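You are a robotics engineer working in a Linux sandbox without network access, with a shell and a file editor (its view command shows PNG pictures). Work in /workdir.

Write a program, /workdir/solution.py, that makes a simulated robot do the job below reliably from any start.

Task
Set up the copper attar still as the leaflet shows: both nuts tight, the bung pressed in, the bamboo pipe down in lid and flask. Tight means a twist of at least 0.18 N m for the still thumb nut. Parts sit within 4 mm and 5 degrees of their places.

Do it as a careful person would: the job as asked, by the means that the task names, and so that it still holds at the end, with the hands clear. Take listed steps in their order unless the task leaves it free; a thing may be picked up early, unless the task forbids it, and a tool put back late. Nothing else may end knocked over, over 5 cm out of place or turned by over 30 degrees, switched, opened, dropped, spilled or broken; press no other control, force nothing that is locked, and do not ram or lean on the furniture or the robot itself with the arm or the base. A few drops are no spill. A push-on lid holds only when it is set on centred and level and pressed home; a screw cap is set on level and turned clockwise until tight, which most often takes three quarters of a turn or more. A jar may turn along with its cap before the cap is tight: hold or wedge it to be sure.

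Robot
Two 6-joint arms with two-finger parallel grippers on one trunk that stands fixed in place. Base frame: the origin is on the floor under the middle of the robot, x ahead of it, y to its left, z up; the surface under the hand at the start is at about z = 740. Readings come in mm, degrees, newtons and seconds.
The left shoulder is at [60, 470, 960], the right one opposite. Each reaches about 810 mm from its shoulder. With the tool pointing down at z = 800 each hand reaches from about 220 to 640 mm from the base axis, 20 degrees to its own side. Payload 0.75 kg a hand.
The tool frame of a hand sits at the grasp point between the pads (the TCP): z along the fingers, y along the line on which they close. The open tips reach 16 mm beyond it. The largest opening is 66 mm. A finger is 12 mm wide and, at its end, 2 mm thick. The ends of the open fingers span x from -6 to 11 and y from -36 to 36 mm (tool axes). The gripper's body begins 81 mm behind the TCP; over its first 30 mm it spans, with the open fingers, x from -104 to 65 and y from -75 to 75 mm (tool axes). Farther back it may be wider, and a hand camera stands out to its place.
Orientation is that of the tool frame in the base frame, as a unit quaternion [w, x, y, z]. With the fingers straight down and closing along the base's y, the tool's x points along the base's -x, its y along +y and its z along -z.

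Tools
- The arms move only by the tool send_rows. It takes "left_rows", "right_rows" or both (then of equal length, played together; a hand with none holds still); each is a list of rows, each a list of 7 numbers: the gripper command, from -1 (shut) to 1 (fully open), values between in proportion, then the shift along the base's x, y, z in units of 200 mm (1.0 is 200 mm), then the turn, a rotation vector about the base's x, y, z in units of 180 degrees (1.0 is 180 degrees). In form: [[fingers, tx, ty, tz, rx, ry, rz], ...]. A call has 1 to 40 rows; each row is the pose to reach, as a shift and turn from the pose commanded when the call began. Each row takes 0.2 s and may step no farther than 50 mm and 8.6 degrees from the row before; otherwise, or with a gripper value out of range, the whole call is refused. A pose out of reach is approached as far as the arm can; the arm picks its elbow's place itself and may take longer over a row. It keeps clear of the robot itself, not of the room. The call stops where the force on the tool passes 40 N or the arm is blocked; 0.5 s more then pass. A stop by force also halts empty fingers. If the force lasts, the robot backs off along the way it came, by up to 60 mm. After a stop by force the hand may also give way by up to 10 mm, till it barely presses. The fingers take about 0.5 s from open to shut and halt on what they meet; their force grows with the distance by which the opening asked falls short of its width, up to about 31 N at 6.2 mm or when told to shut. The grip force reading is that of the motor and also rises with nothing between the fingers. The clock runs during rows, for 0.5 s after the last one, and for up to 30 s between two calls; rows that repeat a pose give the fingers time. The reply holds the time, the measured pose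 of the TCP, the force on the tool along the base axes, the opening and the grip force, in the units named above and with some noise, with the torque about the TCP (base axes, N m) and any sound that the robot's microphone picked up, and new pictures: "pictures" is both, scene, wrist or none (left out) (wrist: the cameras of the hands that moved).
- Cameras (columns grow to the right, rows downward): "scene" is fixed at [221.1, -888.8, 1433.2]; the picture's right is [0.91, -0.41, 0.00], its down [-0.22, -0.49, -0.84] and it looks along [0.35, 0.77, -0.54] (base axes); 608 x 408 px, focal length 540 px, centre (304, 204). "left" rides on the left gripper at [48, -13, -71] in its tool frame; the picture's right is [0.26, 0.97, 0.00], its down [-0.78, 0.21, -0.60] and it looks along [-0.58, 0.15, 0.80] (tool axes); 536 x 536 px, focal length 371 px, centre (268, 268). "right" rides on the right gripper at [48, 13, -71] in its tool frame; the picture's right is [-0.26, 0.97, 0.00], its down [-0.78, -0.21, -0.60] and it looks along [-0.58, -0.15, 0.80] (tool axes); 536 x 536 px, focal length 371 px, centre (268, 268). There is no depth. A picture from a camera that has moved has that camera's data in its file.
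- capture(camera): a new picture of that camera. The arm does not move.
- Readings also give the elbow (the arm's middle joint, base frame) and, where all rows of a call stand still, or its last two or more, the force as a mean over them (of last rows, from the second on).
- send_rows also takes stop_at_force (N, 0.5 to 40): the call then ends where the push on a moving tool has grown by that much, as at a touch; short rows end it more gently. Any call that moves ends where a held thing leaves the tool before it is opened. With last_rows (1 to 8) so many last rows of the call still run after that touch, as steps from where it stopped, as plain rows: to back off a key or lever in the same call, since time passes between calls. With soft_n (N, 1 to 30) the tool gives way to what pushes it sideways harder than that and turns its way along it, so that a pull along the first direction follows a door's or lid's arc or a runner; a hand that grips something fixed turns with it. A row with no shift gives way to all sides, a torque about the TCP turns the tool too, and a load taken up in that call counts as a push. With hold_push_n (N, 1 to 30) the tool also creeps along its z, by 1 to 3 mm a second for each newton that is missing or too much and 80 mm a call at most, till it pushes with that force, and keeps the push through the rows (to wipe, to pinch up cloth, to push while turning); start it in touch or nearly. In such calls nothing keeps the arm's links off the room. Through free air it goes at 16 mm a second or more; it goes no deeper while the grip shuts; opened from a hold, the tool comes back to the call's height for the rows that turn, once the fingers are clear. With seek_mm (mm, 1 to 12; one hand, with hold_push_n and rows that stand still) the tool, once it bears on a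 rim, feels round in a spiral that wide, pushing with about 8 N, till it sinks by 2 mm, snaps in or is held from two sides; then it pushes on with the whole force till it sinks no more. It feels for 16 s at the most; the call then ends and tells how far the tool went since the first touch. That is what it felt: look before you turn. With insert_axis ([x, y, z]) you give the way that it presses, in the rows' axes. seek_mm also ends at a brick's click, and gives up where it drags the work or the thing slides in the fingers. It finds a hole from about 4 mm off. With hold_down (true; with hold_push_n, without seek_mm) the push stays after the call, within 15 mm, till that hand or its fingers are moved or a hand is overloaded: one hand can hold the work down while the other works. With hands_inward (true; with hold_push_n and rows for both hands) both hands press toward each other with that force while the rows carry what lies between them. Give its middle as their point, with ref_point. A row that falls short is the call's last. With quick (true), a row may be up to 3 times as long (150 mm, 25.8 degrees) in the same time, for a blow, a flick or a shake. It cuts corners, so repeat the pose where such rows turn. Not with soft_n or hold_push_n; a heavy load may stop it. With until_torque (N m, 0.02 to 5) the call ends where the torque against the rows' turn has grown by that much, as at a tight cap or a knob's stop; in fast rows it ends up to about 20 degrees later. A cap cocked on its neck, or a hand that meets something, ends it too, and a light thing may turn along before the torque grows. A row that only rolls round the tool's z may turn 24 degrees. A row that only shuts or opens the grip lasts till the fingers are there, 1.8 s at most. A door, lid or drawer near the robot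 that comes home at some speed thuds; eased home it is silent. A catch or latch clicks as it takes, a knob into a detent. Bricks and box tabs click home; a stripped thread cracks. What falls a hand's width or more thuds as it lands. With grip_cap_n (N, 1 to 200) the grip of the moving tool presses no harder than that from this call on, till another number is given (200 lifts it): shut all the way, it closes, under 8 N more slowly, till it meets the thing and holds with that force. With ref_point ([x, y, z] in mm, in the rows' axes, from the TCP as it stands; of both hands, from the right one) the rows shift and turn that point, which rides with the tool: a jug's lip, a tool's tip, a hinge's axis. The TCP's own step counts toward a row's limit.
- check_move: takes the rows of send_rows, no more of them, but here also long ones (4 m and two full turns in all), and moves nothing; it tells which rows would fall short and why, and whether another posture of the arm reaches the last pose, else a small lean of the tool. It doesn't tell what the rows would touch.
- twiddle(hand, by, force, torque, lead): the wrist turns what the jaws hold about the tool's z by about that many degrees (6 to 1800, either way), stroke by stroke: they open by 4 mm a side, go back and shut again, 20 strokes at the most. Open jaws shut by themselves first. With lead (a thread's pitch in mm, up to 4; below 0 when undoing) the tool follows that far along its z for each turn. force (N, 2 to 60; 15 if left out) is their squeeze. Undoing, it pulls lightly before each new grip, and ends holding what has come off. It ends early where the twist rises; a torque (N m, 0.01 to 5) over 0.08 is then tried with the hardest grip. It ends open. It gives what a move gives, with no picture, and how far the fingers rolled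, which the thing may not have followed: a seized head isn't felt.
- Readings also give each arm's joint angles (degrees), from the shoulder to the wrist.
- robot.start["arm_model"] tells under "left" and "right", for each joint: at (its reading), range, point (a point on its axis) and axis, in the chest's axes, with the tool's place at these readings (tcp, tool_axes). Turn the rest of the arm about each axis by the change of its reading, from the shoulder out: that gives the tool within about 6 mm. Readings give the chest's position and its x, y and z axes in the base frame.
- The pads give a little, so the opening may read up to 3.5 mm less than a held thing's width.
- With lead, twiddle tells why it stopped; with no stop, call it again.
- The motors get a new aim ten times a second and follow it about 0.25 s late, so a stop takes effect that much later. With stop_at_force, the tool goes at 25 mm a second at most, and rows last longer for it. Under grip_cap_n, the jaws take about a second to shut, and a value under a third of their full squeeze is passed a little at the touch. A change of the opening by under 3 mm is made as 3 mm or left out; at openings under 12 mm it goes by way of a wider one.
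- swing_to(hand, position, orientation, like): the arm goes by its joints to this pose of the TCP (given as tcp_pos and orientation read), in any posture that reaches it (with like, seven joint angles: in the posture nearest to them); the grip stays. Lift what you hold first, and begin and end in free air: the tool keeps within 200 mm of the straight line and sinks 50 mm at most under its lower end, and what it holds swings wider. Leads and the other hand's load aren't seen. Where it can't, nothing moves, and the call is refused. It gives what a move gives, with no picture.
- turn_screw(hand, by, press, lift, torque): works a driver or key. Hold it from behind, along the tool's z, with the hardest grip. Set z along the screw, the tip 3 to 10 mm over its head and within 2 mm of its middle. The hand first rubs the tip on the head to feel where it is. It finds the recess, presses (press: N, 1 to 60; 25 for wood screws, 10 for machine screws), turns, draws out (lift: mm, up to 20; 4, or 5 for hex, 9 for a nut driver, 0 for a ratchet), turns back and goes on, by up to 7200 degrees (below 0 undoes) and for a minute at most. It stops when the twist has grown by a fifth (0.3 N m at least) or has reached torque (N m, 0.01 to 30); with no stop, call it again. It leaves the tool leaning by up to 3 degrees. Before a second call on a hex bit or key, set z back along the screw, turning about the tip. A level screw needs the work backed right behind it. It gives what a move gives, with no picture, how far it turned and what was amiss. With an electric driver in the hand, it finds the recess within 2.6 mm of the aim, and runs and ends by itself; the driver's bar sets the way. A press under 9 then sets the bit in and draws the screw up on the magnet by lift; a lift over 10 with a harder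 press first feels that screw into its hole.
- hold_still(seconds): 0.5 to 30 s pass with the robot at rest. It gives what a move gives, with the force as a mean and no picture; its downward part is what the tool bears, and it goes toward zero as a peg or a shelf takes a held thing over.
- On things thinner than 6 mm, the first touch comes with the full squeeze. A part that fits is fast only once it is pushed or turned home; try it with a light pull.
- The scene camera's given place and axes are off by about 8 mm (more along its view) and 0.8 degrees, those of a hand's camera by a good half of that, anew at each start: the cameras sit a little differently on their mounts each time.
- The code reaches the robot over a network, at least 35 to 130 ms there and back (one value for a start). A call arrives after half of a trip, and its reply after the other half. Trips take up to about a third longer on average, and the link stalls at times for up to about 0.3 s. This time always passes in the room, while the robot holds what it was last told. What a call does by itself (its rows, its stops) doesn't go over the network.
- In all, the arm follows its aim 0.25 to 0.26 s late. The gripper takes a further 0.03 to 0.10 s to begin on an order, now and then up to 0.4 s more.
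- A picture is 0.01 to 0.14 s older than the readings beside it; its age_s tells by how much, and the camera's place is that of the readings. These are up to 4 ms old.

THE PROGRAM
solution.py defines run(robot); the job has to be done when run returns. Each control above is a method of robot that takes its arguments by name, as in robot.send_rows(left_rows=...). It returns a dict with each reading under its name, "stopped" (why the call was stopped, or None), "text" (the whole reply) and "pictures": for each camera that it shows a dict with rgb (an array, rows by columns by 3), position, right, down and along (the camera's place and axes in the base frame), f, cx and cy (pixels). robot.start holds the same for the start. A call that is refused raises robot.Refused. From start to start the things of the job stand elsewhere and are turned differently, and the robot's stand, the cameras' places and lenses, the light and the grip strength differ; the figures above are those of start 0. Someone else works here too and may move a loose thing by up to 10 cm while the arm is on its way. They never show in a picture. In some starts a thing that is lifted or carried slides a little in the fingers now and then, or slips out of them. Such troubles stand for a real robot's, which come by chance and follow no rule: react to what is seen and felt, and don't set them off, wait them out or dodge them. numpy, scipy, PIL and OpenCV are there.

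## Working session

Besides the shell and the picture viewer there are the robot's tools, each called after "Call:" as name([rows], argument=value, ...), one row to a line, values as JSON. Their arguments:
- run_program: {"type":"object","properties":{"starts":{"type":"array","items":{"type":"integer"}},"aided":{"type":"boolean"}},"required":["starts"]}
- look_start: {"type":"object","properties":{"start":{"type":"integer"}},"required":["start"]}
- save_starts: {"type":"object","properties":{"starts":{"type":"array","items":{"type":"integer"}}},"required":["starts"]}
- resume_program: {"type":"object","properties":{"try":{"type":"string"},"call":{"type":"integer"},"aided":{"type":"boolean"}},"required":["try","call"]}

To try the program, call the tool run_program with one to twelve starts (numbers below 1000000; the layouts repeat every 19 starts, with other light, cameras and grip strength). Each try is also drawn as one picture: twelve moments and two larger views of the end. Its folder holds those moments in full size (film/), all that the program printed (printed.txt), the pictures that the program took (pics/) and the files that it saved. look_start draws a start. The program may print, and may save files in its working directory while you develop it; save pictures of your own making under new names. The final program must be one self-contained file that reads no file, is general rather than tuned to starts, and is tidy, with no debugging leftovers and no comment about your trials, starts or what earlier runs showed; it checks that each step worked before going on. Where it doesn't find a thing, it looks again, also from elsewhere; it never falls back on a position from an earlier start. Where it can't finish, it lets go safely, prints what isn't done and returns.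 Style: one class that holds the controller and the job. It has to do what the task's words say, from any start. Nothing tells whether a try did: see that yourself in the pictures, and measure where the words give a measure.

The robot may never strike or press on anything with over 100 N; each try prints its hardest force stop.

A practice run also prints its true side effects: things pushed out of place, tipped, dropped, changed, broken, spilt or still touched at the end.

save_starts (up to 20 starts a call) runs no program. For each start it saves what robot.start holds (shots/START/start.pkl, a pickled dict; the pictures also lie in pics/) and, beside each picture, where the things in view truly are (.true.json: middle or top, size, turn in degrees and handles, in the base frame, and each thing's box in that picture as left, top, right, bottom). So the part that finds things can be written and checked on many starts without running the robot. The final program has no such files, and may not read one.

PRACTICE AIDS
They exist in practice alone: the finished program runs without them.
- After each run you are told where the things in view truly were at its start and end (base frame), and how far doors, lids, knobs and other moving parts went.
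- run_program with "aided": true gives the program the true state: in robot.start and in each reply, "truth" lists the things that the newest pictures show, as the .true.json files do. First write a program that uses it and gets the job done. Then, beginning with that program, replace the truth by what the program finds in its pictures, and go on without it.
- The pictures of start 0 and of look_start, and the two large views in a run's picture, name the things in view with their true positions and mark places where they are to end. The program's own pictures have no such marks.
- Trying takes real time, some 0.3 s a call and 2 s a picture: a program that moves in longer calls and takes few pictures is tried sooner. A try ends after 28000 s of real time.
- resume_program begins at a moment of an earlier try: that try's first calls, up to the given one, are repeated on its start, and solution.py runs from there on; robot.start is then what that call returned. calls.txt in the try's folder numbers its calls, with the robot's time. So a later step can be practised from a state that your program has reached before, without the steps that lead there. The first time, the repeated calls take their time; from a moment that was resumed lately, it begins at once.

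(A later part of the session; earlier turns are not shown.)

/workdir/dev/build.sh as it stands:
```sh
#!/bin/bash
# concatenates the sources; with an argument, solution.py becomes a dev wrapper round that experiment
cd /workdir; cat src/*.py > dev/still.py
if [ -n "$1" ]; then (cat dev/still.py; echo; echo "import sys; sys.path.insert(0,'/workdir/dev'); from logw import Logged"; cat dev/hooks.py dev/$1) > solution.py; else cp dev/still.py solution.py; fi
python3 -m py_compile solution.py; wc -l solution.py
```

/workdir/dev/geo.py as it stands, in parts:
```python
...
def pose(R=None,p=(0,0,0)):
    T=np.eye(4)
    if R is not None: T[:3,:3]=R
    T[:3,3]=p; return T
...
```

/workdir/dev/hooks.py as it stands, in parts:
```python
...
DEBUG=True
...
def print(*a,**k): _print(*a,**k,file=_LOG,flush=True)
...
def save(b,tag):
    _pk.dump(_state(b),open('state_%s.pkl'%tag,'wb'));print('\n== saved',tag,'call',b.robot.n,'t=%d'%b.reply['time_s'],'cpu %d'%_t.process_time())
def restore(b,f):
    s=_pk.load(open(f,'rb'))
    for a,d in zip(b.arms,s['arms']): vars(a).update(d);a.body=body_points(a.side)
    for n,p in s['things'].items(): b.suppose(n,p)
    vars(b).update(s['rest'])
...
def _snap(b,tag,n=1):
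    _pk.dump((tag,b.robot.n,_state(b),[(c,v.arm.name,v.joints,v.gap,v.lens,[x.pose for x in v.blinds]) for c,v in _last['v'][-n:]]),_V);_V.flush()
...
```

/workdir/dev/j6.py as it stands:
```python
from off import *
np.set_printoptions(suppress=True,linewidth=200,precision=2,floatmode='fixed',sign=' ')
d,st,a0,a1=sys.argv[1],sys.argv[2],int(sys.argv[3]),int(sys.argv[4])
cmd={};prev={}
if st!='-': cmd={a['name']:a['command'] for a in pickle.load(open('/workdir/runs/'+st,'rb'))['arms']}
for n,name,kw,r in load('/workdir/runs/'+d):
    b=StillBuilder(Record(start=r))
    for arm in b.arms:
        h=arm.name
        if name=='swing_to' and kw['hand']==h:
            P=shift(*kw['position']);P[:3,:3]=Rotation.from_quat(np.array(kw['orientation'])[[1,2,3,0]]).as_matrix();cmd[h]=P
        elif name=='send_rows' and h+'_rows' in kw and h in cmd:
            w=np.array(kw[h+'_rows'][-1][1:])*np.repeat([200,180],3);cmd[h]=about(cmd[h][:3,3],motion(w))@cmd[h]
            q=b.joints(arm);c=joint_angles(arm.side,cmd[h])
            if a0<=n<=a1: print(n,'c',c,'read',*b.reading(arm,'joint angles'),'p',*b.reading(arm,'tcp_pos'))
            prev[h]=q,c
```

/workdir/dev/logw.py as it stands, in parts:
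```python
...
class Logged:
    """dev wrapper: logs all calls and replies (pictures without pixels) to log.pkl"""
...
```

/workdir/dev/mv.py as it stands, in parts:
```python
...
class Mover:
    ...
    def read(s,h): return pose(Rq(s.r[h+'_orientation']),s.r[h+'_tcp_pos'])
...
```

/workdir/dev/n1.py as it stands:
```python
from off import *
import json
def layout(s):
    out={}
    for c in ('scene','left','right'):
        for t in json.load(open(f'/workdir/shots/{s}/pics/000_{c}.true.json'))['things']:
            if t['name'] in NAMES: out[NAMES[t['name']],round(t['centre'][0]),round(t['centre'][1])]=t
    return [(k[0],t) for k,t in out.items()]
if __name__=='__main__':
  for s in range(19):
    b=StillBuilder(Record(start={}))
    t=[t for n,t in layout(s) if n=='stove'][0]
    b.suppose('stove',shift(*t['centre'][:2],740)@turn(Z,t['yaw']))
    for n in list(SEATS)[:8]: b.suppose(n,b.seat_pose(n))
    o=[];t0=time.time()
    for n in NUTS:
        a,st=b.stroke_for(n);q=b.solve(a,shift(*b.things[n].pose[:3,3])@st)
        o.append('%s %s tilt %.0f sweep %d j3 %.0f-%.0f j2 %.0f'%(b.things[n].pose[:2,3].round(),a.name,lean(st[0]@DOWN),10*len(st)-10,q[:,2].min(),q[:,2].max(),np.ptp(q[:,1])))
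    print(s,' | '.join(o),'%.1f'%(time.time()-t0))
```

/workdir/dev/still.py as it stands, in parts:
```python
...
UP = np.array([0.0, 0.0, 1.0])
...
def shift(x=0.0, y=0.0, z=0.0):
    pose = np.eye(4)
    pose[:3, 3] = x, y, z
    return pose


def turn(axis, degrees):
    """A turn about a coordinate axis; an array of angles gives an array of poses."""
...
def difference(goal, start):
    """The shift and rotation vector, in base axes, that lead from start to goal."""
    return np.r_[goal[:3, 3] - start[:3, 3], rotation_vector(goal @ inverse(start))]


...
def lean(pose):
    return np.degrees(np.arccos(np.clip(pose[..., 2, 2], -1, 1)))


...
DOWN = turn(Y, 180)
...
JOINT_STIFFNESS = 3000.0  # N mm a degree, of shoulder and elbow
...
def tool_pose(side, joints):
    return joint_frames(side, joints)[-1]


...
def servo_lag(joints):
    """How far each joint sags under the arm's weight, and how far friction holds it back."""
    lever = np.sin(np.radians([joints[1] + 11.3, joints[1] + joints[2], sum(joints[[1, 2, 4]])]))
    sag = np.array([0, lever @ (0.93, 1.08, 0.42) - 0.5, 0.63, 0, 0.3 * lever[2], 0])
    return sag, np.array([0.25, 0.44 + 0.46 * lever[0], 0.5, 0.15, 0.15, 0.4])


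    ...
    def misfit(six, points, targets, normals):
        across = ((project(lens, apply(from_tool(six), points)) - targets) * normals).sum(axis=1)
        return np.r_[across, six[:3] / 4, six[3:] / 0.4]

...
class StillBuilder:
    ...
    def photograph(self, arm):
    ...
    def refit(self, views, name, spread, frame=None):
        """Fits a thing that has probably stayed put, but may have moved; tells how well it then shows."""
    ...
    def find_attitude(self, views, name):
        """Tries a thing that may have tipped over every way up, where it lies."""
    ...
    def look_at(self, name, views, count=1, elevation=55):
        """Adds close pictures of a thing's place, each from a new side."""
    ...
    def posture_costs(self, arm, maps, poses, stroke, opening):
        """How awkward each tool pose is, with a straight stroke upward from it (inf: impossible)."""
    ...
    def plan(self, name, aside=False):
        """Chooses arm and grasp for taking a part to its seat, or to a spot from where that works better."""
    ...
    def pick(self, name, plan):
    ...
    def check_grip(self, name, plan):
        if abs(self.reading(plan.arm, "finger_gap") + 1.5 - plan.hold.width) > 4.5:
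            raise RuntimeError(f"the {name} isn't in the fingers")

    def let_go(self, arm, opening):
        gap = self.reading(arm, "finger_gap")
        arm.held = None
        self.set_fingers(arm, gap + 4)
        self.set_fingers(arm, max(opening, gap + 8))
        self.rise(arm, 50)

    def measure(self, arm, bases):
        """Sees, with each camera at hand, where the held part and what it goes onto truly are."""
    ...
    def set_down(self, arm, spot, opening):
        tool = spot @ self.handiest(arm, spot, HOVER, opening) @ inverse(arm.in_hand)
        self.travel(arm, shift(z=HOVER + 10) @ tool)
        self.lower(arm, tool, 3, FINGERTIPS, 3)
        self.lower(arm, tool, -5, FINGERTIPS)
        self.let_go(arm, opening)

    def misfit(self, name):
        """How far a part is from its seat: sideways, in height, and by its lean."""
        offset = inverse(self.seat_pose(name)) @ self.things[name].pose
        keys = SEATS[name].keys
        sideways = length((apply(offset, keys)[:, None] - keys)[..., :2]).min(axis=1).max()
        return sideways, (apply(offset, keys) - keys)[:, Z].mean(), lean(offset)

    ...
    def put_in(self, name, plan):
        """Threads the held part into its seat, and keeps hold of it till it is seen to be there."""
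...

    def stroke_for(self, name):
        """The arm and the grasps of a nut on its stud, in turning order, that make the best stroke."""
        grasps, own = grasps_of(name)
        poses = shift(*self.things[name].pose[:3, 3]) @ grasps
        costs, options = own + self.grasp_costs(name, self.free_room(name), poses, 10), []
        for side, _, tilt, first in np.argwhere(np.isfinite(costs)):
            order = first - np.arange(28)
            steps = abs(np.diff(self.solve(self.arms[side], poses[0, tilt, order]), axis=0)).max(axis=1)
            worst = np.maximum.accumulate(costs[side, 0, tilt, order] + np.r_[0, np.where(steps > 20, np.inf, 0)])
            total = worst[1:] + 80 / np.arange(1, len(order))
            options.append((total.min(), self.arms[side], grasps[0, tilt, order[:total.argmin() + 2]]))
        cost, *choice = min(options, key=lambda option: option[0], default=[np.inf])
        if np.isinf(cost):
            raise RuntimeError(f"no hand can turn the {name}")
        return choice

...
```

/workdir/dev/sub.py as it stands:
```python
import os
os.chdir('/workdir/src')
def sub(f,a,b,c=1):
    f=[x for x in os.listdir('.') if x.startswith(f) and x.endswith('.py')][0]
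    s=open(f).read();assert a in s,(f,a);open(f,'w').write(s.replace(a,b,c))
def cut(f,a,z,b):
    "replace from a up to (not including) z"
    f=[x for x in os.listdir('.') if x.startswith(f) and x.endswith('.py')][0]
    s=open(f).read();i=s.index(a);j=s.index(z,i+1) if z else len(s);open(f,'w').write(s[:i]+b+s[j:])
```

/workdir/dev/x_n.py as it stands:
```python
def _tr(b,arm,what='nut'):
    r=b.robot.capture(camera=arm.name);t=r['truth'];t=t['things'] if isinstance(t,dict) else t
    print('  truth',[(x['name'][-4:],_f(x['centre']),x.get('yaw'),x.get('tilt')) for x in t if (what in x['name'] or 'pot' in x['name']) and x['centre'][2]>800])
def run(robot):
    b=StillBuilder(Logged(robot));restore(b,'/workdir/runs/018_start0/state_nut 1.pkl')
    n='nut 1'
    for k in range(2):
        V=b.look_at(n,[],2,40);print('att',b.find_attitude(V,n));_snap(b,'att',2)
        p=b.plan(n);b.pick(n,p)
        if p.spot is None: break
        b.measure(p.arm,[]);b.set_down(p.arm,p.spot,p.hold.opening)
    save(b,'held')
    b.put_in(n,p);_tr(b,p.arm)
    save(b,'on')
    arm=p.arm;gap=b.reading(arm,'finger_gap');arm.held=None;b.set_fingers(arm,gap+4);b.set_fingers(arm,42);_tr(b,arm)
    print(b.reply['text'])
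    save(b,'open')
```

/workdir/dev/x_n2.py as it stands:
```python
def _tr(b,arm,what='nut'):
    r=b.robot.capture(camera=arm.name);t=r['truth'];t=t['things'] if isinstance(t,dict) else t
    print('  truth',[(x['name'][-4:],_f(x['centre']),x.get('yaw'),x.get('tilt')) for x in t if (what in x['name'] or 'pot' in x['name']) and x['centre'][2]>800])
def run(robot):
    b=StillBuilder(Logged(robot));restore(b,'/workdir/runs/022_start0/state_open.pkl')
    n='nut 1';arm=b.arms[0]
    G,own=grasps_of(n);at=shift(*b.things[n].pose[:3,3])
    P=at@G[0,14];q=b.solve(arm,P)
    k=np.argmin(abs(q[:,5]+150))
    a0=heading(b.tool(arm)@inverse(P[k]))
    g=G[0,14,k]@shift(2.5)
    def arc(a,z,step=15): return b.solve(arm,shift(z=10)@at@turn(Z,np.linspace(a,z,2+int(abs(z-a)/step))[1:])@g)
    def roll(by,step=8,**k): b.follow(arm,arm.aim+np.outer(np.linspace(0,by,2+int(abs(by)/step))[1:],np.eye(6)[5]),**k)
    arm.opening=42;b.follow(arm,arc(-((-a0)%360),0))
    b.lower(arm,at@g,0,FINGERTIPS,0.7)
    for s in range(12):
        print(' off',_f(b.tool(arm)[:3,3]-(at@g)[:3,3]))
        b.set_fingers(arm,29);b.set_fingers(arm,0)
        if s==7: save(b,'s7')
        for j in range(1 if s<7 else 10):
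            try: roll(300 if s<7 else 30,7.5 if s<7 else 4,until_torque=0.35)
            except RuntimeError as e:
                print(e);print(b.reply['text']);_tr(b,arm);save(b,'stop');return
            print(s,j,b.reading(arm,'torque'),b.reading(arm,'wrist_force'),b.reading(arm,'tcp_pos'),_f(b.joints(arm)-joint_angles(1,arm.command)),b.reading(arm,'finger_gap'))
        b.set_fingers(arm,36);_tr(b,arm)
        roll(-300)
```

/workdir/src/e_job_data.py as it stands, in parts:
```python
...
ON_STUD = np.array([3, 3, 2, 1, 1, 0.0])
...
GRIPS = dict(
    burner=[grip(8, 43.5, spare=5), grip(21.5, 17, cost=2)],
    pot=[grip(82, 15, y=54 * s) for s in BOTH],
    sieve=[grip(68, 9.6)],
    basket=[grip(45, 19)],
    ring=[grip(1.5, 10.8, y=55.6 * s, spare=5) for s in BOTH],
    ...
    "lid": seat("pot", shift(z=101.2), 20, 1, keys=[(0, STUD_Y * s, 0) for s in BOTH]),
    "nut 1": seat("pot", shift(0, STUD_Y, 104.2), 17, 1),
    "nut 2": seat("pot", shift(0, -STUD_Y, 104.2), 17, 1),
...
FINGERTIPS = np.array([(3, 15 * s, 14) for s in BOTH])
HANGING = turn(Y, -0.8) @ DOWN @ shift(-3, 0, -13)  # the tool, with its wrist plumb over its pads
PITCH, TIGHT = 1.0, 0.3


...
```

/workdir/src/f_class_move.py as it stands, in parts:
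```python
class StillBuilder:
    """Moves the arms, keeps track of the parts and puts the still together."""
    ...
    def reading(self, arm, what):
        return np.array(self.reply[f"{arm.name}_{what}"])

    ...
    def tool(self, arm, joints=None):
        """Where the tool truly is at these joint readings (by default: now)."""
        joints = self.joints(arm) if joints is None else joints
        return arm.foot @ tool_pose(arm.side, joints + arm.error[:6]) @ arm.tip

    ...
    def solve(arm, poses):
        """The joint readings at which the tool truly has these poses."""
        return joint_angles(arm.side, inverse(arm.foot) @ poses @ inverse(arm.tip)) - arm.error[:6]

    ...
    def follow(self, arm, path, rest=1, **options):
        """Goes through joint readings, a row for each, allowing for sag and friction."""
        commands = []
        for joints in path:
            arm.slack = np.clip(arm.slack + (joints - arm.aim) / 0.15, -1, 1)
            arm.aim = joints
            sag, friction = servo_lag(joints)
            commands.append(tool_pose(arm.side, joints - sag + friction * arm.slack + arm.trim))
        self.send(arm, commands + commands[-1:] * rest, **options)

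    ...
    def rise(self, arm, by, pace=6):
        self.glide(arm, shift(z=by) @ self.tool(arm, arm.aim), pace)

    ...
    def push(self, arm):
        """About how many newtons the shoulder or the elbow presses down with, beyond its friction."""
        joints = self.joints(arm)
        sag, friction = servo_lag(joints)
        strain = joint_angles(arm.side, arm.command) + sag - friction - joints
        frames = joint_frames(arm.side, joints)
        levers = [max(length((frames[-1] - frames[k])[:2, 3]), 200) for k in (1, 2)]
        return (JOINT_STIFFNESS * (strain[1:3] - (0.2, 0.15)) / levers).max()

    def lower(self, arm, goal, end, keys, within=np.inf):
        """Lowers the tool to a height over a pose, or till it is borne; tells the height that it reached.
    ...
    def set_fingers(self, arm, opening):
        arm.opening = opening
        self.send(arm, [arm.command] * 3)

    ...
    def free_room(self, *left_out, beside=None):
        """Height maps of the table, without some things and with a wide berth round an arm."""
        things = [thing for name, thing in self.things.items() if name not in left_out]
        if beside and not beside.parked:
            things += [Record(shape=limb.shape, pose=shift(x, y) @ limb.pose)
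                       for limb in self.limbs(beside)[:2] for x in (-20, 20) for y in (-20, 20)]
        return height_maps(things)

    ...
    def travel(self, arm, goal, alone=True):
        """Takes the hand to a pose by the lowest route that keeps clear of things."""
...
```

View /workdir/v/m.png

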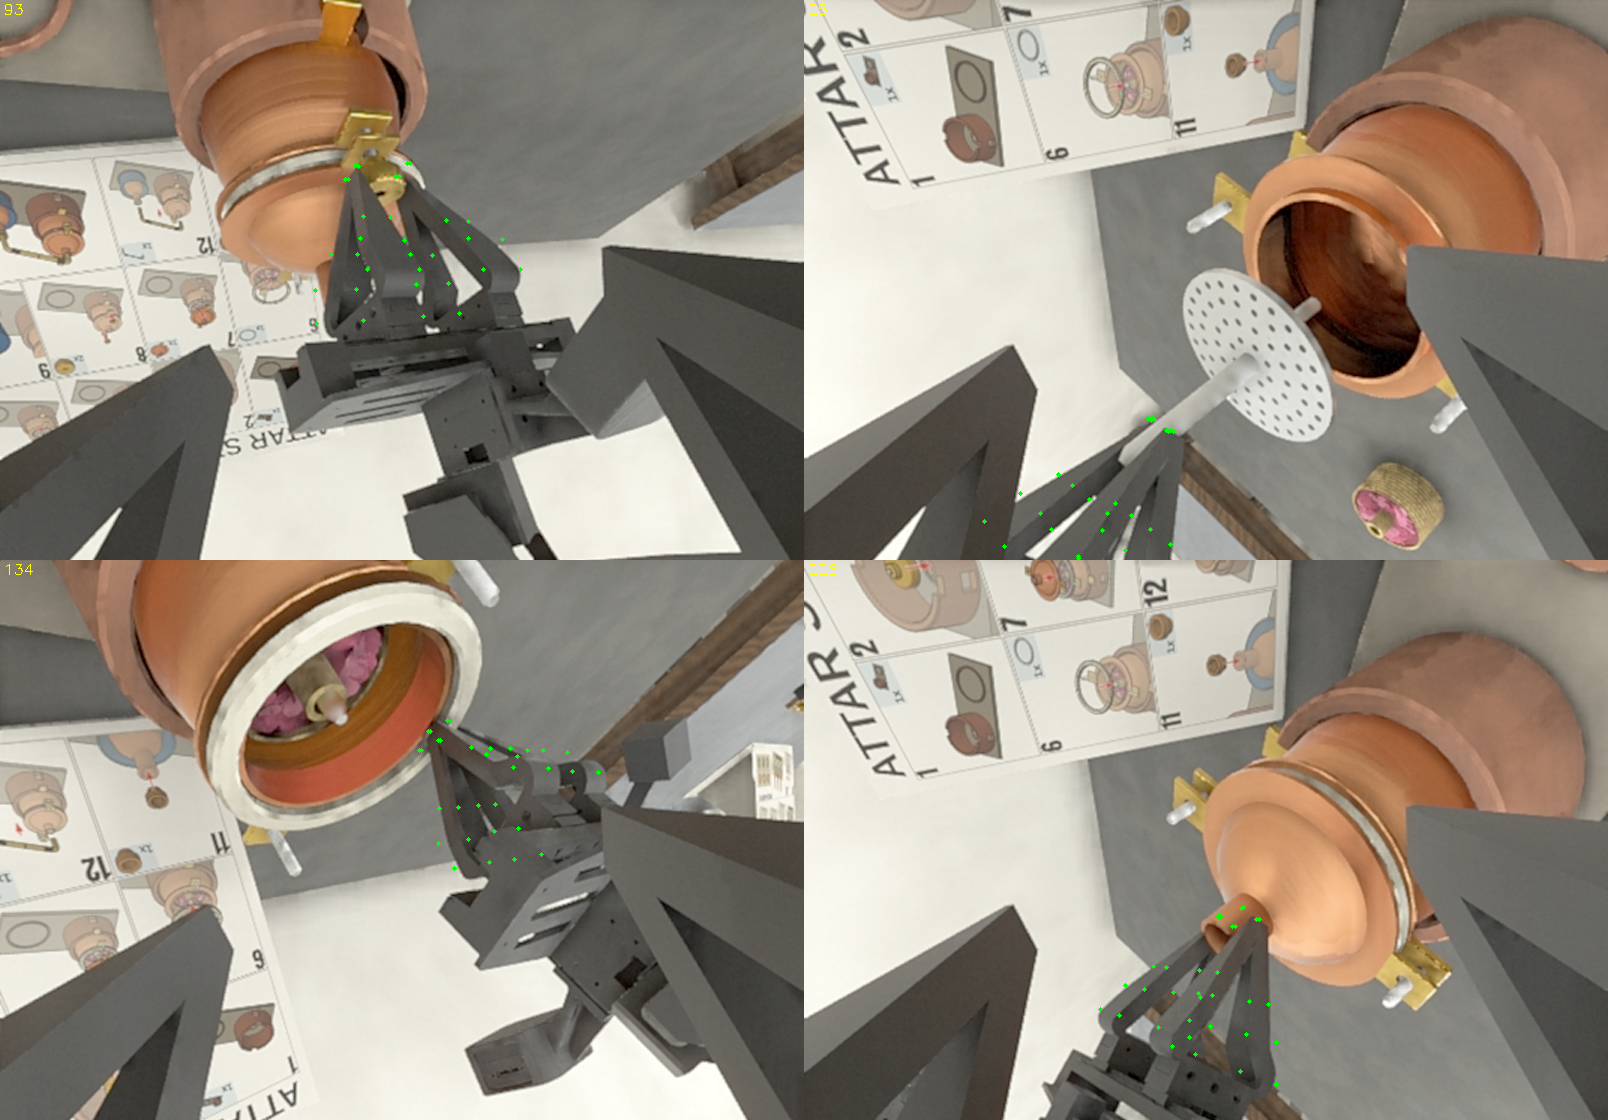

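```bash
cd /workdir/dev; export OMP_NUM_THREADS=1; python3 - <<'E'
from sub import *
cut('h_','    def stroke_for',None,'''    def stroke_for(self, name, lowest):
        """The arm and the grasps, in turning order, that make the best stroke on a nut at this place."""
        maps, options = self.free_room(name), []
        for arm, tilt, skew in itertools.product(self.arms, np.arange(-45, 46, 2.5), (0, -10, 10)):
            grasps = turn(Z, -np.arange(0, 360, STROKE_STEP)) @ shift(z=11.5) @ turn(X, skew) @ turn(Y, -tilt) @ HANGING
            poses = shift(*lowest) @ grasps
            costs = self.posture_costs(arm, maps, poses, 5, NUT_OPENING) + abs(tilt) / 5 + abs(skew) / 2
            joints = self.solve(arm, poses)
            costs[abs(joints - np.roll(joints, 1, axis=0)).max(axis=1) > 3 * STROKE_STEP] = np.inf
            for first in np.flatnonzero(np.isfinite(costs)):
                order = (first + np.arange(280 // STROKE_STEP)) % len(costs)
                total = np.maximum.accumulate(costs[order])[1:] + 800 / STROKE_STEP / np.arange(1, len(order))
                options.append((total.min(), arm, grasps[order[:total.argmin() + 2]]))
        cost, *choice = min(options, key=lambda option: option[0], default=[np.inf])
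        if np.isinf(cost):
            raise RuntimeError(f"no hand can turn the {name}")
        return choice

    def screw(self, name, turns):
        """Turns a nut clockwise, stroke by stroke, by so many turns; tells whether it came tight first."""
        nut = self.things[name]
        arm, stroke = self.stroke_for(name, nut.pose[:3, 3] - UP * min(PITCH * turns, self.misfit(name)[1]))
        arm.opening, unseen = 44, 1.0
        self.travel(arm, shift(*nut.pose[:3, 3] + 25 * UP) @ stroke[len(stroke) // 2])
        self.refit([self.photograph(arm)], name, ON_STUD)
        self.lower(arm, shift(*nut.pose[:3, 3]) @ stroke[len(stroke) // 2], 0, FINGERTIPS, 1.3)
        self.follow(arm, self.solve(arm, shift(*nut.pose[:3, 3]) @ stroke[len(stroke) // 2::-1]))
        while turns > 0.02:
            if unseen > 0.4:
                unseen = 0.0
                self.refit([self.photograph(arm)], name, ON_STUD)
            poses = shift(*nut.pose[:3, 3]) @ stroke[:1 + int(np.ceil(360 * turns / STROKE_STEP))]
            path = self.solve(arm, poses)
            self.lower(arm, poses[0], 1, FINGERTIPS, 1.8)
            self.set_fingers(arm, 0)
            self.check_grip(name, Record(arm=arm, hold=GRIPS["nut"][0]))
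            try:
                self.follow(arm, path[1:], until_torque=TIGHT)
            except RuntimeError:
                DEBUG and print(self.reply["stopped"], self.reading(arm, "torque"))
                self.let_go(arm, NUT_OPENING)
                return True
            DEBUG and print(" end", np.round(self.tool(arm)[:3, 3] - poses[-1][:3, 3], 1), self.reading(arm, "torque")[Z], self.reading(arm, "finger_gap"), np.round(nut.pose[:3, 3], 1))
            turned_by = (len(poses) - 1) * STROKE_STEP / 360
            turns, unseen = turns - turned_by, unseen + turned_by
            arm.opening = NUT_OPENING
            self.follow(arm, [path[-1], *path[::-1]])
        self.rise(arm, 40)
        return False

''')
sub('e_','PITCH, TIGHT = 1.0, 0.3\n','PITCH, TIGHT, STROKE_STEP, NUT_OPENING = 1.0, 0.3, 5, 34\n')
sub('e_','104.2), 17, 1)','104.2), 17, 1, short=6.5)',2)
E
./build.sh; sed -i 's/a,st=b.stroke_for(n);/a,st=b.stroke_for(n,b.things[n].pose[:3,3]);/; s/10\*len(st)-10/5*len(st)-5/; s/tilt %.0f sweep/tilt %.0f skew %.0f sweep/; s/lean(st\[0\]@DOWN),/lean(st[0]@DOWN),np.degrees(st[0][2,1]),/' n1.py; python3 n1.py
python3 - <<'E'
s=open('x_n.py').read()
s=s[:s.index('def run')]+'''def run(robot):
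    b=StillBuilder(Logged(robot));restore(b,'/workdir/runs/022_start0/state_open.pkl')
    arm=b.arms[0];b.rise(arm,50);b.built.append('nut 1')
    for e in (27,25,23,21,19,17,15,13):
        P=tool_pose(1,np.array([-30,85-e,e,0,60,0.]));d=difference(P,arm.command)/np.repeat([200,180],3)
        print(e,robot.check_move(left_rows=[[1,*d.tolist()]])['text'][:230])
    print(b.screw('nut 1',5.3));_tr(b,arm)
    save(b,'n2')
    n='nut 2'
    for k in range(2):
        V=b.look_at(n,[],2,40);print('att',b.find_attitude(V,n));_snap(b,'att',2)
        p=b.plan(n);b.pick(n,p)
        if p.spot is None: break
        b.measure(p.arm,[]);b.set_down(p.arm,p.spot,p.hold.opening)
    save(b,'held')
    b.put_in(n,p);_tr(b,p.arm);b.let_go(p.arm,36);b.built.append(n)
    save(b,'on2')
    print(b.screw(n,2));_tr(b,arm)
    save(b,'end')
'''
open('x_n2.py','w').write(s)
E
./build.sh x_n2.py
```

```text
1542 solution.py
0 [625.  86.] left tilt 35 skew -10 sweep 50 j3 35-46 j2 6 | [480.  94.] left tilt 1 skew 0 sweep 275 j3 40-40 j2 0 1.4
1 [626. 154.] left tilt 28 skew -10 sweep 75 j3 35-51 j2 9 | [480. 154.] left tilt 1 skew 0 sweep 275 j3 61-61 j2 0 1.7
2 [489.  28.] left tilt 18 skew 0 sweep 90 j3 35-49 j2 8 | [343.  28.] left tilt 1 skew 0 sweep 275 j3 61-61 j2 0 2.8
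3 [603. 116.] left tilt 23 skew 0 sweep 55 j3 32-41 j2 5 | [457. 111.] left tilt 1 skew 0 sweep 275 j3 56-57 j2 0 2.0
4 [572. 130.] left tilt 18 skew 0 sweep 85 j3 37-50 j2 7 | [426. 132.] left tilt 1 skew 0 sweep 275 j3 71-71 j2 0 2.0
5 [648. 150.] left tilt 28 skew 0 sweep 45 j3 30-39 j2 4 | [503. 158.] left tilt 1 skew 0 sweep 275 j3 53-53 j2 0 1.5
6 [538.  85.] left tilt 18 skew 0 sweep 90 j3 36-50 j2 8 | [392.  85.] left tilt 1 skew 0 sweep 270 j3 68-68 j2 0 2.2
7 [575.  52.] left tilt 30 skew -10 sweep 60 j3 32-48 j2 8 | [429.  47.] left tilt 1 skew 0 sweep 275 j3 42-42 j2 0 1.9
8 [588.  35.] left tilt 35 skew -10 sweep 50 j3 35-45 j2 6 | [442.  35.] left tilt 8 skew 0 sweep 135 j3 36-48 j2 7 1.7
9 [538.  85.] left tilt 18 skew 0 sweep 90 j3 36-50 j2 8 | [392.  85.] left tilt 1 skew 0 sweep 270 j3 68-68 j2 0 2.5
10 [615.  35.] left tilt 38 skew 10 sweep 20 j3 33-42 j2 4 | [469.  37.] left tilt 16 skew 0 sweep 115 j3 38-55 j2 9 1.6
11 [507.  24.] left tilt 21 skew 0 sweep 70 j3 35-46 j2 6 | [362.  32.] left tilt 1 skew 0 sweep 275 j3 58-58 j2 0 2.5
12 [542. -32.] right tilt 28 skew 10 sweep 75 j3 32-49 j2 9 | [397. -40.] right tilt 1 skew 0 sweep 275 j3 51-51 j2 0 2.0
13 [538.  85.] left tilt 18 skew 0 sweep 90 j3 36-50 j2 8 | [392.  85.] left tilt 1 skew 0 sweep 270 j3 68-68 j2 0 2.1
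14 [583.  90.] left tilt 28 skew -10 sweep 75 j3 36-52 j2 9 | [438.  75.] left tilt 1 skew 0 sweep 275 j3 51-51 j2 0 1.7
15 [461. -84.] right tilt 1 skew 0 sweep 275 j3 45-45 j2 0 | [606. -71.] right tilt 35 skew 10 sweep 65 j3 32-50 j2 9 1.5
16 [545.  81.] left tilt 23 skew 0 sweep 100 j3 35-56 j2 11 | [399.  76.] left tilt 1 skew 0 sweep 275 j3 63-63 j2 0 1.9
17 [507. -24.] right tilt 23 skew 0 sweep 85 j3 33-51 j2 10 | [361. -26.] right tilt 1 skew 0 sweep 275 j3 56-56 j2 0 2.4
18 [682. 134.] left tilt 38 skew 10 sweep 20 j3 32-41 j2 5 | [537. 142.] left tilt 8 skew 0 sweep 130 j3 37-49 j2 6 1.2
1609 solution.py
```

Call:
resume_program(try="022_start0", call=492, aided=true)

```text
start 0: the program crashed; ended at 949 s after 52 calls; force stops 0; side effects: st nut1 is still touched; picture: runs/025_start0/film.png
truly, at the start (base frame, mm): clay stove middle [548.0, 5.0, 787.0], turned -93.0 degrees; spirit burner middle [315.0, 437.0, 757.0], turned -21.0 degrees; still pot middle [592.0, 264.0, 800.0], turned -90.0 degrees; steam sieve middle [640.0, 437.0, 785.0], turned 104.0 degrees; petal basket middle [467.0, 431.0, 770.0], turned -102.0 degrees; sealing ring middle [360.0, 85.0, 744.0], turned -90.0 degrees; still lid middle [355.0, 260.0, 766.0], turned -5.0 degrees; cooling tub middle [542.0, -304.0, 772.0], turned -97.0 degrees; receiver flask middle [711.0, -442.0, 802.0], turned -157.0 degrees; bamboo pipe middle [424.0, -362.0, 811.0], turned -87.0 degrees; still thumb nut middle [387.0, -152.0, 748.0], turned 92.0 degrees; still thumb nut middle [366.0, -94.0, 748.0], turned 32.0 degrees; cork bung middle [392.0, -216.0, 752.0], turned -98.0 degrees; nut holder middle [342.0, -46.0, 750.0], turned -105.0 degrees; pipe holder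 middle [424.0, -362.0, 782.0], turned -87.0 degrees
truly, at the end (base frame, mm): clay stove middle [548.0, 5.0, 787.0], turned -93.0 degrees; still pot middle [555.0, 88.0, 855.0], turned -92.0 degrees; still lid middle [555.0, 89.0, 923.0], turned 88.0 degrees; cooling tub middle [542.0, -304.0, 772.0], turned -97.0 degrees; receiver flask middle [711.0, -442.0, 802.0], turned -157.0 degrees; bamboo pipe middle [424.0, -362.0, 811.0], turned -87.0 degrees; still thumb nut middle [482.0, 91.0, 913.0], turned 73.0 degrees; still thumb nut middle [366.0, -94.0, 748.0], turned 32.0 degrees; cork bung middle [392.0, -216.0, 752.0], turned -98.0 degrees; nut holder middle [342.0, -46.0, 750.0], turned -105.0 degrees; leaflet middle [816.0, -60.0, 873.0], turned -81.0 degrees; pipe holder middle [424.0, -362.0, 782.0], turned -87.0 degrees
Traceback (most recent call last):
  File "solution.py", line 1597, in run
    print(b.screw('nut 1',5.3));_tr(b,arm)
          ~~~~~~~^^^^^^^^^^^^^
  File "solution.py", line 1525, in screw
    self.check_grip(name, Record(arm=arm, hold=GRIPS["nut"][0]))
    ~~~~~~~~~~~~~~~^^^^^^^^^^^^^^^^^^^^^^^^^^^^^^^^^^^^^^^^^^^^^
  File "solution.py", line 1404, in check_grip
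    raise RuntimeError(f"the {name} isn't in the fingers")
RuntimeError: the nut 1 isn't in the fingers
```

```bash
cd /workdir; cat runs/025_start0/dev.txt | grep -v '^right\|^chest'; tail -1 runs/025_start0/calls.txt
```

```text
27 every row is in reach
25 every row is in reach
23 every row is in reach
21 every row is in reach
19 every row is in reach
17 every row is in reach
15 every row is in reach
13 every row is in reach
  fits [0.88, 0.84] 19.1/0.4 15.8/0.3 6.1/0.3 5.1/0.6!4 -0.1/0.2 |  fits [0.92, 0.9] -3.1/0.8 3.5/0.7 -2.1/1.3 5.7/0.7 -1.6/0.8 -1.0/0.2 | end [ 0.8  0.8 -0.3] 0.13 24.8 [481.   96.7 905.4]
  fits [0.93, 0.9] -3.6/0.6 2.8/0.7!1 2.6/0.4 2.6/0.3 -0.4/0.9 | end [0.9 1.1 1.9] 0.13 24.5 [481.3  96.8 905.5]
  fits [0.35, 0.89] 5.9/3.9!2 6.0/3.8!3 |
544 949.1 s send_rows
```

```bash
cd /workdir/dev; export OMP_NUM_THREADS=1; python3 j6.py 025_start0 022_start0/state_open.pkl 8 60; python3 - <<'E'
from PIL import Image
import glob
f=sorted(glob.glob('/workdir/runs/025_start0/pics/*.png'))
ims=[Image.open(x) for x in f[-3:]]
m=Image.new('RGB',(536*3,536))
for i,x in enumerate(ims): m.paste(x,(536*i,0))
m.save('/workdir/v/m.png')
E
```

```text
8 c [-42.14  47.19  33.45   0.93  94.58 -17.04] read 42.4 49.6 0.0 33.3 -0.9 94.9 17.1 p 484.7 86.6 946.3
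9 c [-42.13  46.70  36.19   0.92  92.28 -17.05] read 42.4 49.1 0.0 36.1 -0.9 92.7 17.1 p 484.8 86.7 936.6
10 c [-42.13  46.57  37.14   0.90  91.43 -17.09] read 42.4 49.1 0.0 36.3 -0.9 92.3 17.1 p 485.3 86.2 935.6
11 c [-42.13  46.48  37.89   0.87  90.85 -17.11] read 42.4 48.9 0.0 37.7 -0.9 91.3 17.1 p 484.7 86.3 930.4
12 c [ -42.18   47.41   36.64    1.46   92.58 -112.49] read 42.4 48.4 0.0 37.5 -1.5 92.2 112.3 p 484.2 90.2 936.7
13 c [ -42.15   47.82   36.48    0.72   93.13 -157.51] read 42.4 48.6 0.0 37.2 -0.6 92.7 157.2 p 481.8 88.4 936.2
15 c [ -42.20   47.18   38.21    0.72   92.19 -157.53] read 42.4 48.6 0.0 38.8 -0.6 91.8 157.2 p 480.2 89.6 927.3
16 c [ -42.20   47.91   36.22    0.99   93.42 -156.99] read 42.4 48.6 0.0 37.7 -0.6 93.0 157.2 p 479.8 90.0 933.9
17 c [ -42.20   47.62   37.59    1.07   92.75 -156.95] read 42.4 48.6 0.0 38.6 -1.0 92.3 157.2 p 480.1 91.4 928.3
18 c [ -42.20   48.26   35.81    0.98   93.60 -156.90] read 42.4 48.8 0.0 36.8 -1.0 93.7 157.2 p 480.7 90.8 936.1
19 c [ -42.20   47.68   37.51    0.89   92.65 -156.89] read 42.4 48.9 0.0 38.1 -1.0 92.5 157.2 p 480.6 90.9 928.8
20 c [ -42.20   48.22   35.86    0.80   93.48 -156.84] read 42.4 48.8 0.0 38.1 -0.8 92.6 157.2 p 480.3 90.2 929.4
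21 c [ -42.20   48.22   35.86    0.80   93.48 -156.84] read 42.4 49.0 0.0 37.4 -0.8 92.9 157.2 p 481.0 90.0 930.6
22 c [-42.22  46.62  37.82   1.27  91.10 -56.54] read 42.2 48.4 0.0 38.4 -1.2 91.6 56.9 p 484.4 90.6 931.2
23 c [-42.12  46.68  37.62  -0.32  91.11  43.42] read 42.1 48.2 0.0 38.7 0.2 91.2 -43.0 p 481.9 87.5 932.3
24 c [-42.12  47.54  36.59  -0.47  92.39 118.40] read 42.2 48.8 0.0 38.0 0.4 92.1 -118.0 p 479.8 87.2 930.1
25 c [-42.14  46.56  37.79   0.18  90.70  27.63] read 42.2 48.4 0.0 38.5 -0.4 91.0 -28.0 p 483.7 87.5 931.1
26 c [-42.24  46.90  37.35   1.50  91.64 -72.33] read 42.2 48.4 0.0 38.5 -1.3 91.4 71.7 p 484.6 90.8 931.3
27 c [ -42.21   47.80   36.52    0.62   92.90 -157.35] read 42.2 48.5 0.0 37.7 -0.7 92.3 156.8 p 482.5 89.9 934.1
29 c [ -42.13   47.73   37.84    0.62   92.29 -157.25] read 42.2 48.5 0.0 39.1 -0.6 91.6 157.0 p 481.2 90.8 926.8
30 c [ -42.13   48.48   35.68    0.54   93.63 -157.27] read 42.2 48.5 0.0 38.0 -0.6 92.8 157.0 p 480.7 91.1 933.2
31 c [ -42.13   48.15   37.06    0.48   92.94 -157.33] read 42.2 48.5 0.0 37.9 -0.6 92.7 157.1 p 480.9 90.8 933.0
32 c [ -42.13   47.85   37.44    0.42   92.60 -156.86] read 42.2 48.5 0.0 37.9 -0.6 92.7 157.1 p 480.8 90.7 933.0
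33 c [ -42.13   47.58   37.80    0.39   92.27 -156.78] read 42.2 48.5 0.0 38.5 -0.6 92.0 157.0 p 481.5 90.4 930.0
34 c [ -42.13   47.58   37.80    0.39   92.27 -156.78] read 42.2 48.5 0.0 38.5 -0.5 92.0 157.0 p 481.5 90.3 930.0
35 c [-42.16  46.78  37.72   1.04  91.08 -56.43] read 42.2 48.5 0.0 38.7 -1.0 91.2 56.9 p 484.1 89.8 929.8
36 c [-42.09  46.72  37.55  -0.55  91.09  43.52] read 42.1 48.2 0.0 38.8 0.5 91.1 -43.1 p 481.6 86.8 931.7
37 c [-42.09  47.58  36.52  -0.70  92.37 118.50] read 42.1 48.5 0.0 38.1 0.7 92.1 -118.1 p 480.2 87.6 932.4
38 c [-42.12  46.61  37.72  -0.05  90.68  27.73] read 42.1 48.4 0.0 38.2 0.2 90.9 -28.4 p 484.1 86.2 932.2
39 c [-42.21  46.94  37.28   1.27  91.63 -72.23] read 42.1 48.4 0.0 37.8 -1.2 92.1 71.6 p 485.5 91.5 935.5
40 c [ -42.18   47.84   36.45    0.39   92.89 -157.25] read 42.1 48.3 0.0 37.5 -0.6 92.7 156.9 p 483.1 90.8 936.8
42 c [ -42.93   48.64   36.70    0.39   92.27 -157.56] read 42.4 48.4 0.0 37.4 -0.5 92.1 157.3 p 482.7 86.9 937.0
43 c [ -43.14   48.17   38.20    0.71   92.10 -157.62] read 42.4 48.1 0.0 37.9 -0.9 92.0 157.3 p 482.6 88.5 937.1
44 c [ -43.14   48.17   38.20    0.71   92.10 -157.62] read 42.8 48.1 0.0 38.0 -0.9 92.2 157.3 p 479.4 86.7 936.9
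```

View /workdir/v/m.png

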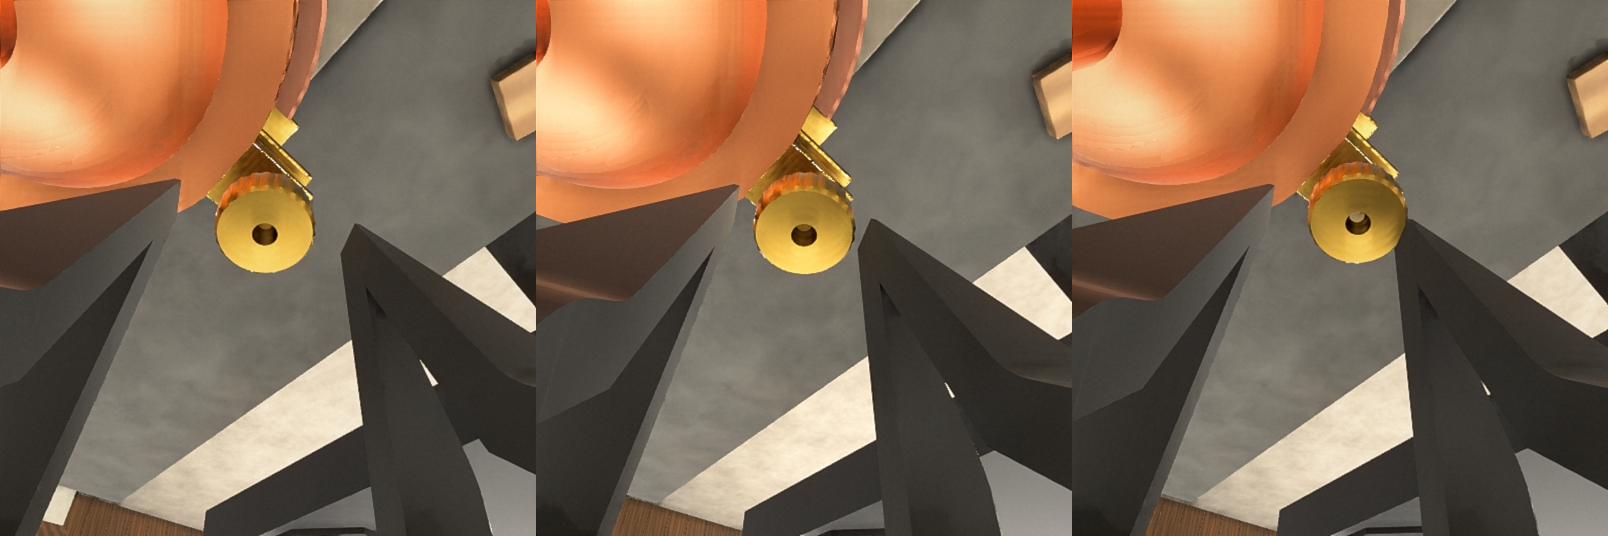

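```bash
cd /workdir/dev; export OMP_NUM_THREADS=1; python3 - <<'E'
from sub import *
sub('f_','(joints - arm.aim) / 0.15','(joints - arm.aim) / 0.6')
sub('a_','0.44 + 0.46 * lever[0], 0.5,','0.44 + 0.46 * lever[0], min(0.5, joints[2] / 130),')
sub('f_','''        return (JOINT_STIFFNESS * (strain[1:3] - (0.2, 0.15)) / levers).max()''','''        return (JOINT_STIFFNESS * (strain[1:3] - (0.2, 15 / joints[2])) / levers).max()''')
sub('h_','''            arm.opening = NUT_OPENING
''','''            arm.opening = NUT_OPENING + max(0, 10 - lean(stroke[0] @ DOWN) / 3)
''')
s=open('../dev/x_n2.py').read()
i=s.index('    for e in (27');j=s.index("    print(b.screw('nut 1'")
open('../dev/x_n2.py','w').write(s[:i]+s[j:])
E
./build.sh x_n2.py
```

```text
1606 solution.py
```

Call:
resume_program(try="022_start0", call=492, aided=true)

```text
start 0: the program ran to its end; ended at 1391 s after 251 calls; force stops 0; side effects: none; picture: runs/026_start0/film.png
truly, at the start (base frame, mm): clay stove middle [548.0, 5.0, 787.0], turned -93.0 degrees; spirit burner middle [315.0, 437.0, 757.0], turned -21.0 degrees; still pot middle [592.0, 264.0, 800.0], turned -90.0 degrees; steam sieve middle [640.0, 437.0, 785.0], turned 104.0 degrees; petal basket middle [467.0, 431.0, 770.0], turned -102.0 degrees; sealing ring middle [360.0, 85.0, 744.0], turned -90.0 degrees; still lid middle [355.0, 260.0, 766.0], turned -5.0 degrees; cooling tub middle [542.0, -304.0, 772.0], turned -97.0 degrees; receiver flask middle [711.0, -442.0, 802.0], turned -157.0 degrees; bamboo pipe middle [424.0, -362.0, 811.0], turned -87.0 degrees; still thumb nut middle [387.0, -152.0, 748.0], turned 92.0 degrees; still thumb nut middle [366.0, -94.0, 748.0], turned 32.0 degrees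; cork bung middle [392.0, -216.0, 752.0], turned -98.0 degrees; nut holder middle [342.0, -46.0, 750.0], turned -105.0 degrees; pipe holder middle [424.0, -362.0, 782.0], turned -87.0 degrees
truly, at the end (base frame, mm): clay stove middle [548.0, 5.0, 787.0], turned -93.0 degrees; still pot middle [548.0, 92.0, 855.0], turned -92.0 degrees; still lid middle [550.0, 92.0, 923.0], turned 87.0 degrees; cooling tub middle [542.0, -304.0, 772.0], turned -97.0 degrees; receiver flask middle [711.0, -442.0, 802.0], turned -157.0 degrees; bamboo pipe middle [424.0, -362.0, 811.0], turned -87.0 degrees; still thumb nut middle [621.0, 89.0, 912.0], turned 49.0 degrees; cork bung middle [392.0, -216.0, 752.0], turned -98.0 degrees; leaflet middle [816.0, -60.0, 873.0], turned -81.0 degrees; nut holder middle [342.0, -46.0, 750.0], turned -105.0 degrees; pipe holder middle [424.0, -362.0, 782.0], turned -87.0 degrees
```

```bash
cd /workdir; cat runs/026_start0/dev.txt | grep -v '^right\|^chest'; tail -1 runs/026_start0/calls.txt
```

```text
  fits [0.9, 0.87] 14.4/0.6 8.8/0.3!2 5.6/0.8 6.3/1.7 4.5/1.1 -0.3/0.6 |  fits [0.92, 0.86] 2.8/0.9 -2.5/0.2 2.2/1.4 2.6/1.1 4.6/0.2 0.7/1.3 | end [1.  1.9 1.2] 0.09 24.8 [481.1  96.6 905.5]
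  fits [0.35, 0.88] -0.9/1.5!1 | end [0.8 1.1 1. ] 0.16 24.5 [481.6  99.2 906.7]
  fits [0.93, 0.9] 3.4/2.8 -0.7/1.6 | end [-2.7  0.1  2.4] 0.13 24.2 [481.5  99.5 906.8]
  fits [0.34, 0.91] 0.7/0.5 | end [-2.2  0.2  0.6] 0.11 24.5 [477.8  99.5 905.5]
  fits [0.44, 0.9] 0.2/0.3 | end [-0.5  2.5  0.6] 0.11 24.5 [475.1  98.9 904.5]
  fits [0.92, 0.89] 4.7/2.5!1 -1.9/0.9 0.2/1.9 0.4/1.0 | end [1.5 3.3 2.1] 0.11 24.5 [475.   99.6 904.6]
  fits [0.85, 0.91] 2.6/2.6!1 -1.1/0.7 | end [ 0.3  2.9 -0.3] 0.15 24.2 [475.  100.8 903.2]
False
  truth [(' pot', '(548.0,90.0,855.0)', -95.0, 0), (' nut', '(475.0,97.0,909.0)', 168.0, 0)]

== saved n2 call 89 t=1096 cpu 6
att 0.9394117647058823
 plan nut 2 left cost 13.2 tilt 34 w 25.5 at (367,-90,740) lean 0 
  confirm#104 0.90 35.7/2.8 17.9/1.0 10.4/1.0 5.6/2.6 5.8/1.4 |  confirm#110 0.90 4.7/0.9 2.1/0.6 -0.3/0.9 |  gap 24.8

== saved held call 116 t=1159 cpu 11
  base 0.42  fits [0.88, 0.86]  hold#123 (-0.0,-0.0,-0.9,0.3,-0.5,0.0)
 32.1/3.2 30.1/0.8 26.8/0.6 25.6/1.7 26.0/1.0 27.1/1.1 22.7/0.6 |  base 0.38  fits [0.87, 0.88]  hold#132 (0.4,0.9,-1.3,-2.8,-1.0,1.8)
 24.6/2.8 19.7/2.2 20.3/0.9 20.3/0.9 20.9/0.9 21.2/1.7 19.3/1.3 18.7/0.6 | 16.3/2.4!1 16.0/3.0!2 15.8/3.4!3 |  base 0.47  fits [0.83, 0.83]  hold#145 (0.4,0.9,-1.4,-2.8,-1.1,1.8)
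  misfit 5.2 z15.8 t1.2
  base 0.71  fits [0.88, 0.86]  hold#148 (0.4,0.9,-1.4,-2.8,-1.2,1.8)
 24.1/0.5 |  base 0.73  fits [0.83, 0.84]  hold#151 (0.3,0.6,-1.5,-3.0,-7.5,3.8)
 20.9/0.3 20.5/0.9 20.5/0.9 20.7/1.5 18.7/0.8 18.7/0.8 18.8/0.5 | 18.1/0.7 13.5/0.4 11.8/1.5!2 11.7/1.5!3 |  base 0.77  fits [0.91, 0.9]  hold#164 (0.5,0.6,-1.4,-3.0,-7.4,3.7)
  misfit 1.4 z11.6 t0.8
  truth [(' pot', '(548.0,90.0,855.0)', -95.0, 0), (' nut', '(475.0,97.0,909.0)', 168.0, 0), (' nut', '(620.0,84.0,919.0)', 48.0, 4)]

== saved on2 call 168 t=1224 cpu 17
  fits [0.34, 0.89] 29.1/0.9!4 |  fits [0.76, 0.76] 0.8/2.3 1.2/1.0 | end [-0.   1.   1.8] 0.03 24.8 [622.3  91.3 904.9]
 1.1/1.0 | end [0.2 2.2 1. ] 0.14 24.5 [622.3  91.3 904.9]
 0.1/1.0 | end [0.1 2.  0.6] 0.12 24.5 [622.3  91.3 904.9]
  fits [0.18, 0.75] -3.4/2.1!1 2.9/1.4 0.9/1.9 | end [-1.6 -1.6  0.3] 0.16 24.8 [624.2  96.4 904.3]
 1.7/3.1 2.0/2.5 -0.4/0.4 | end [-1.7 -2.  -0.4] 0.13 24.5 [624.2  96.4 904.3]
 1.7/0.8 | end [-1.8 -1.8  1.6] 0.11 24.5 [624.2  96.4 904.3]
  fits [0.55, 0.51, 0.47] 1.2/0.6 | end [-1.6 -1.2  1.4] 0.14 24.8 [624.1  96.5 904.2]
 1.2/1.1!2 | end [-1.6 -1.8  1.3] 0.12 24.5 [624.1  96.5 904.2]
 1.1/1.0 | end [-1.2 -2.4  1.4] 0.12 24.5 [624.1  96.5 904.2]
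  fits [0.56, 0.55, 0.51] 1.7/0.7 | end [-1.5 -1.8  1.6] 0.1 24.8 [624.   96.5 904. ]
 1.6/1.3 | end [-1.6 -2.   1.7] 0.11 24.5 [624.   96.5 904. ]
 1.3/0.2 | end [-1.5 -2.   1.2] 0.12 24.5 [624.   96.5 904. ]
  fits [0.56, 0.56, 0.5] 2.0/1.5 3.2/1.8 2.7/1.1 0.5/1.0 | end [-2.8 -3.2  0.6] 0.13 24.8 [626.2  96.3 902.2]
 1.1/2.0!1 1.2/1.1!1 | end [-2.9 -3.5  1.6] 0.11 24.2 [626.2  96.3 902.2]
 1.2/1.2!2 | end [-1.6 -2.   1.3] 0.08 24.8 [626.2  96.3 902.2]
False
  truth [(' pot', '(548.0,92.0,855.0)', -92.0, 0), (' nut', '(476.0,95.0,909.0)', 171.0, 0), (' nut', '(621.0,89.0,912.0)', 49.0, 0)]

== saved end call 251 t=1390 cpu 21
743 1390.8 s capture
```

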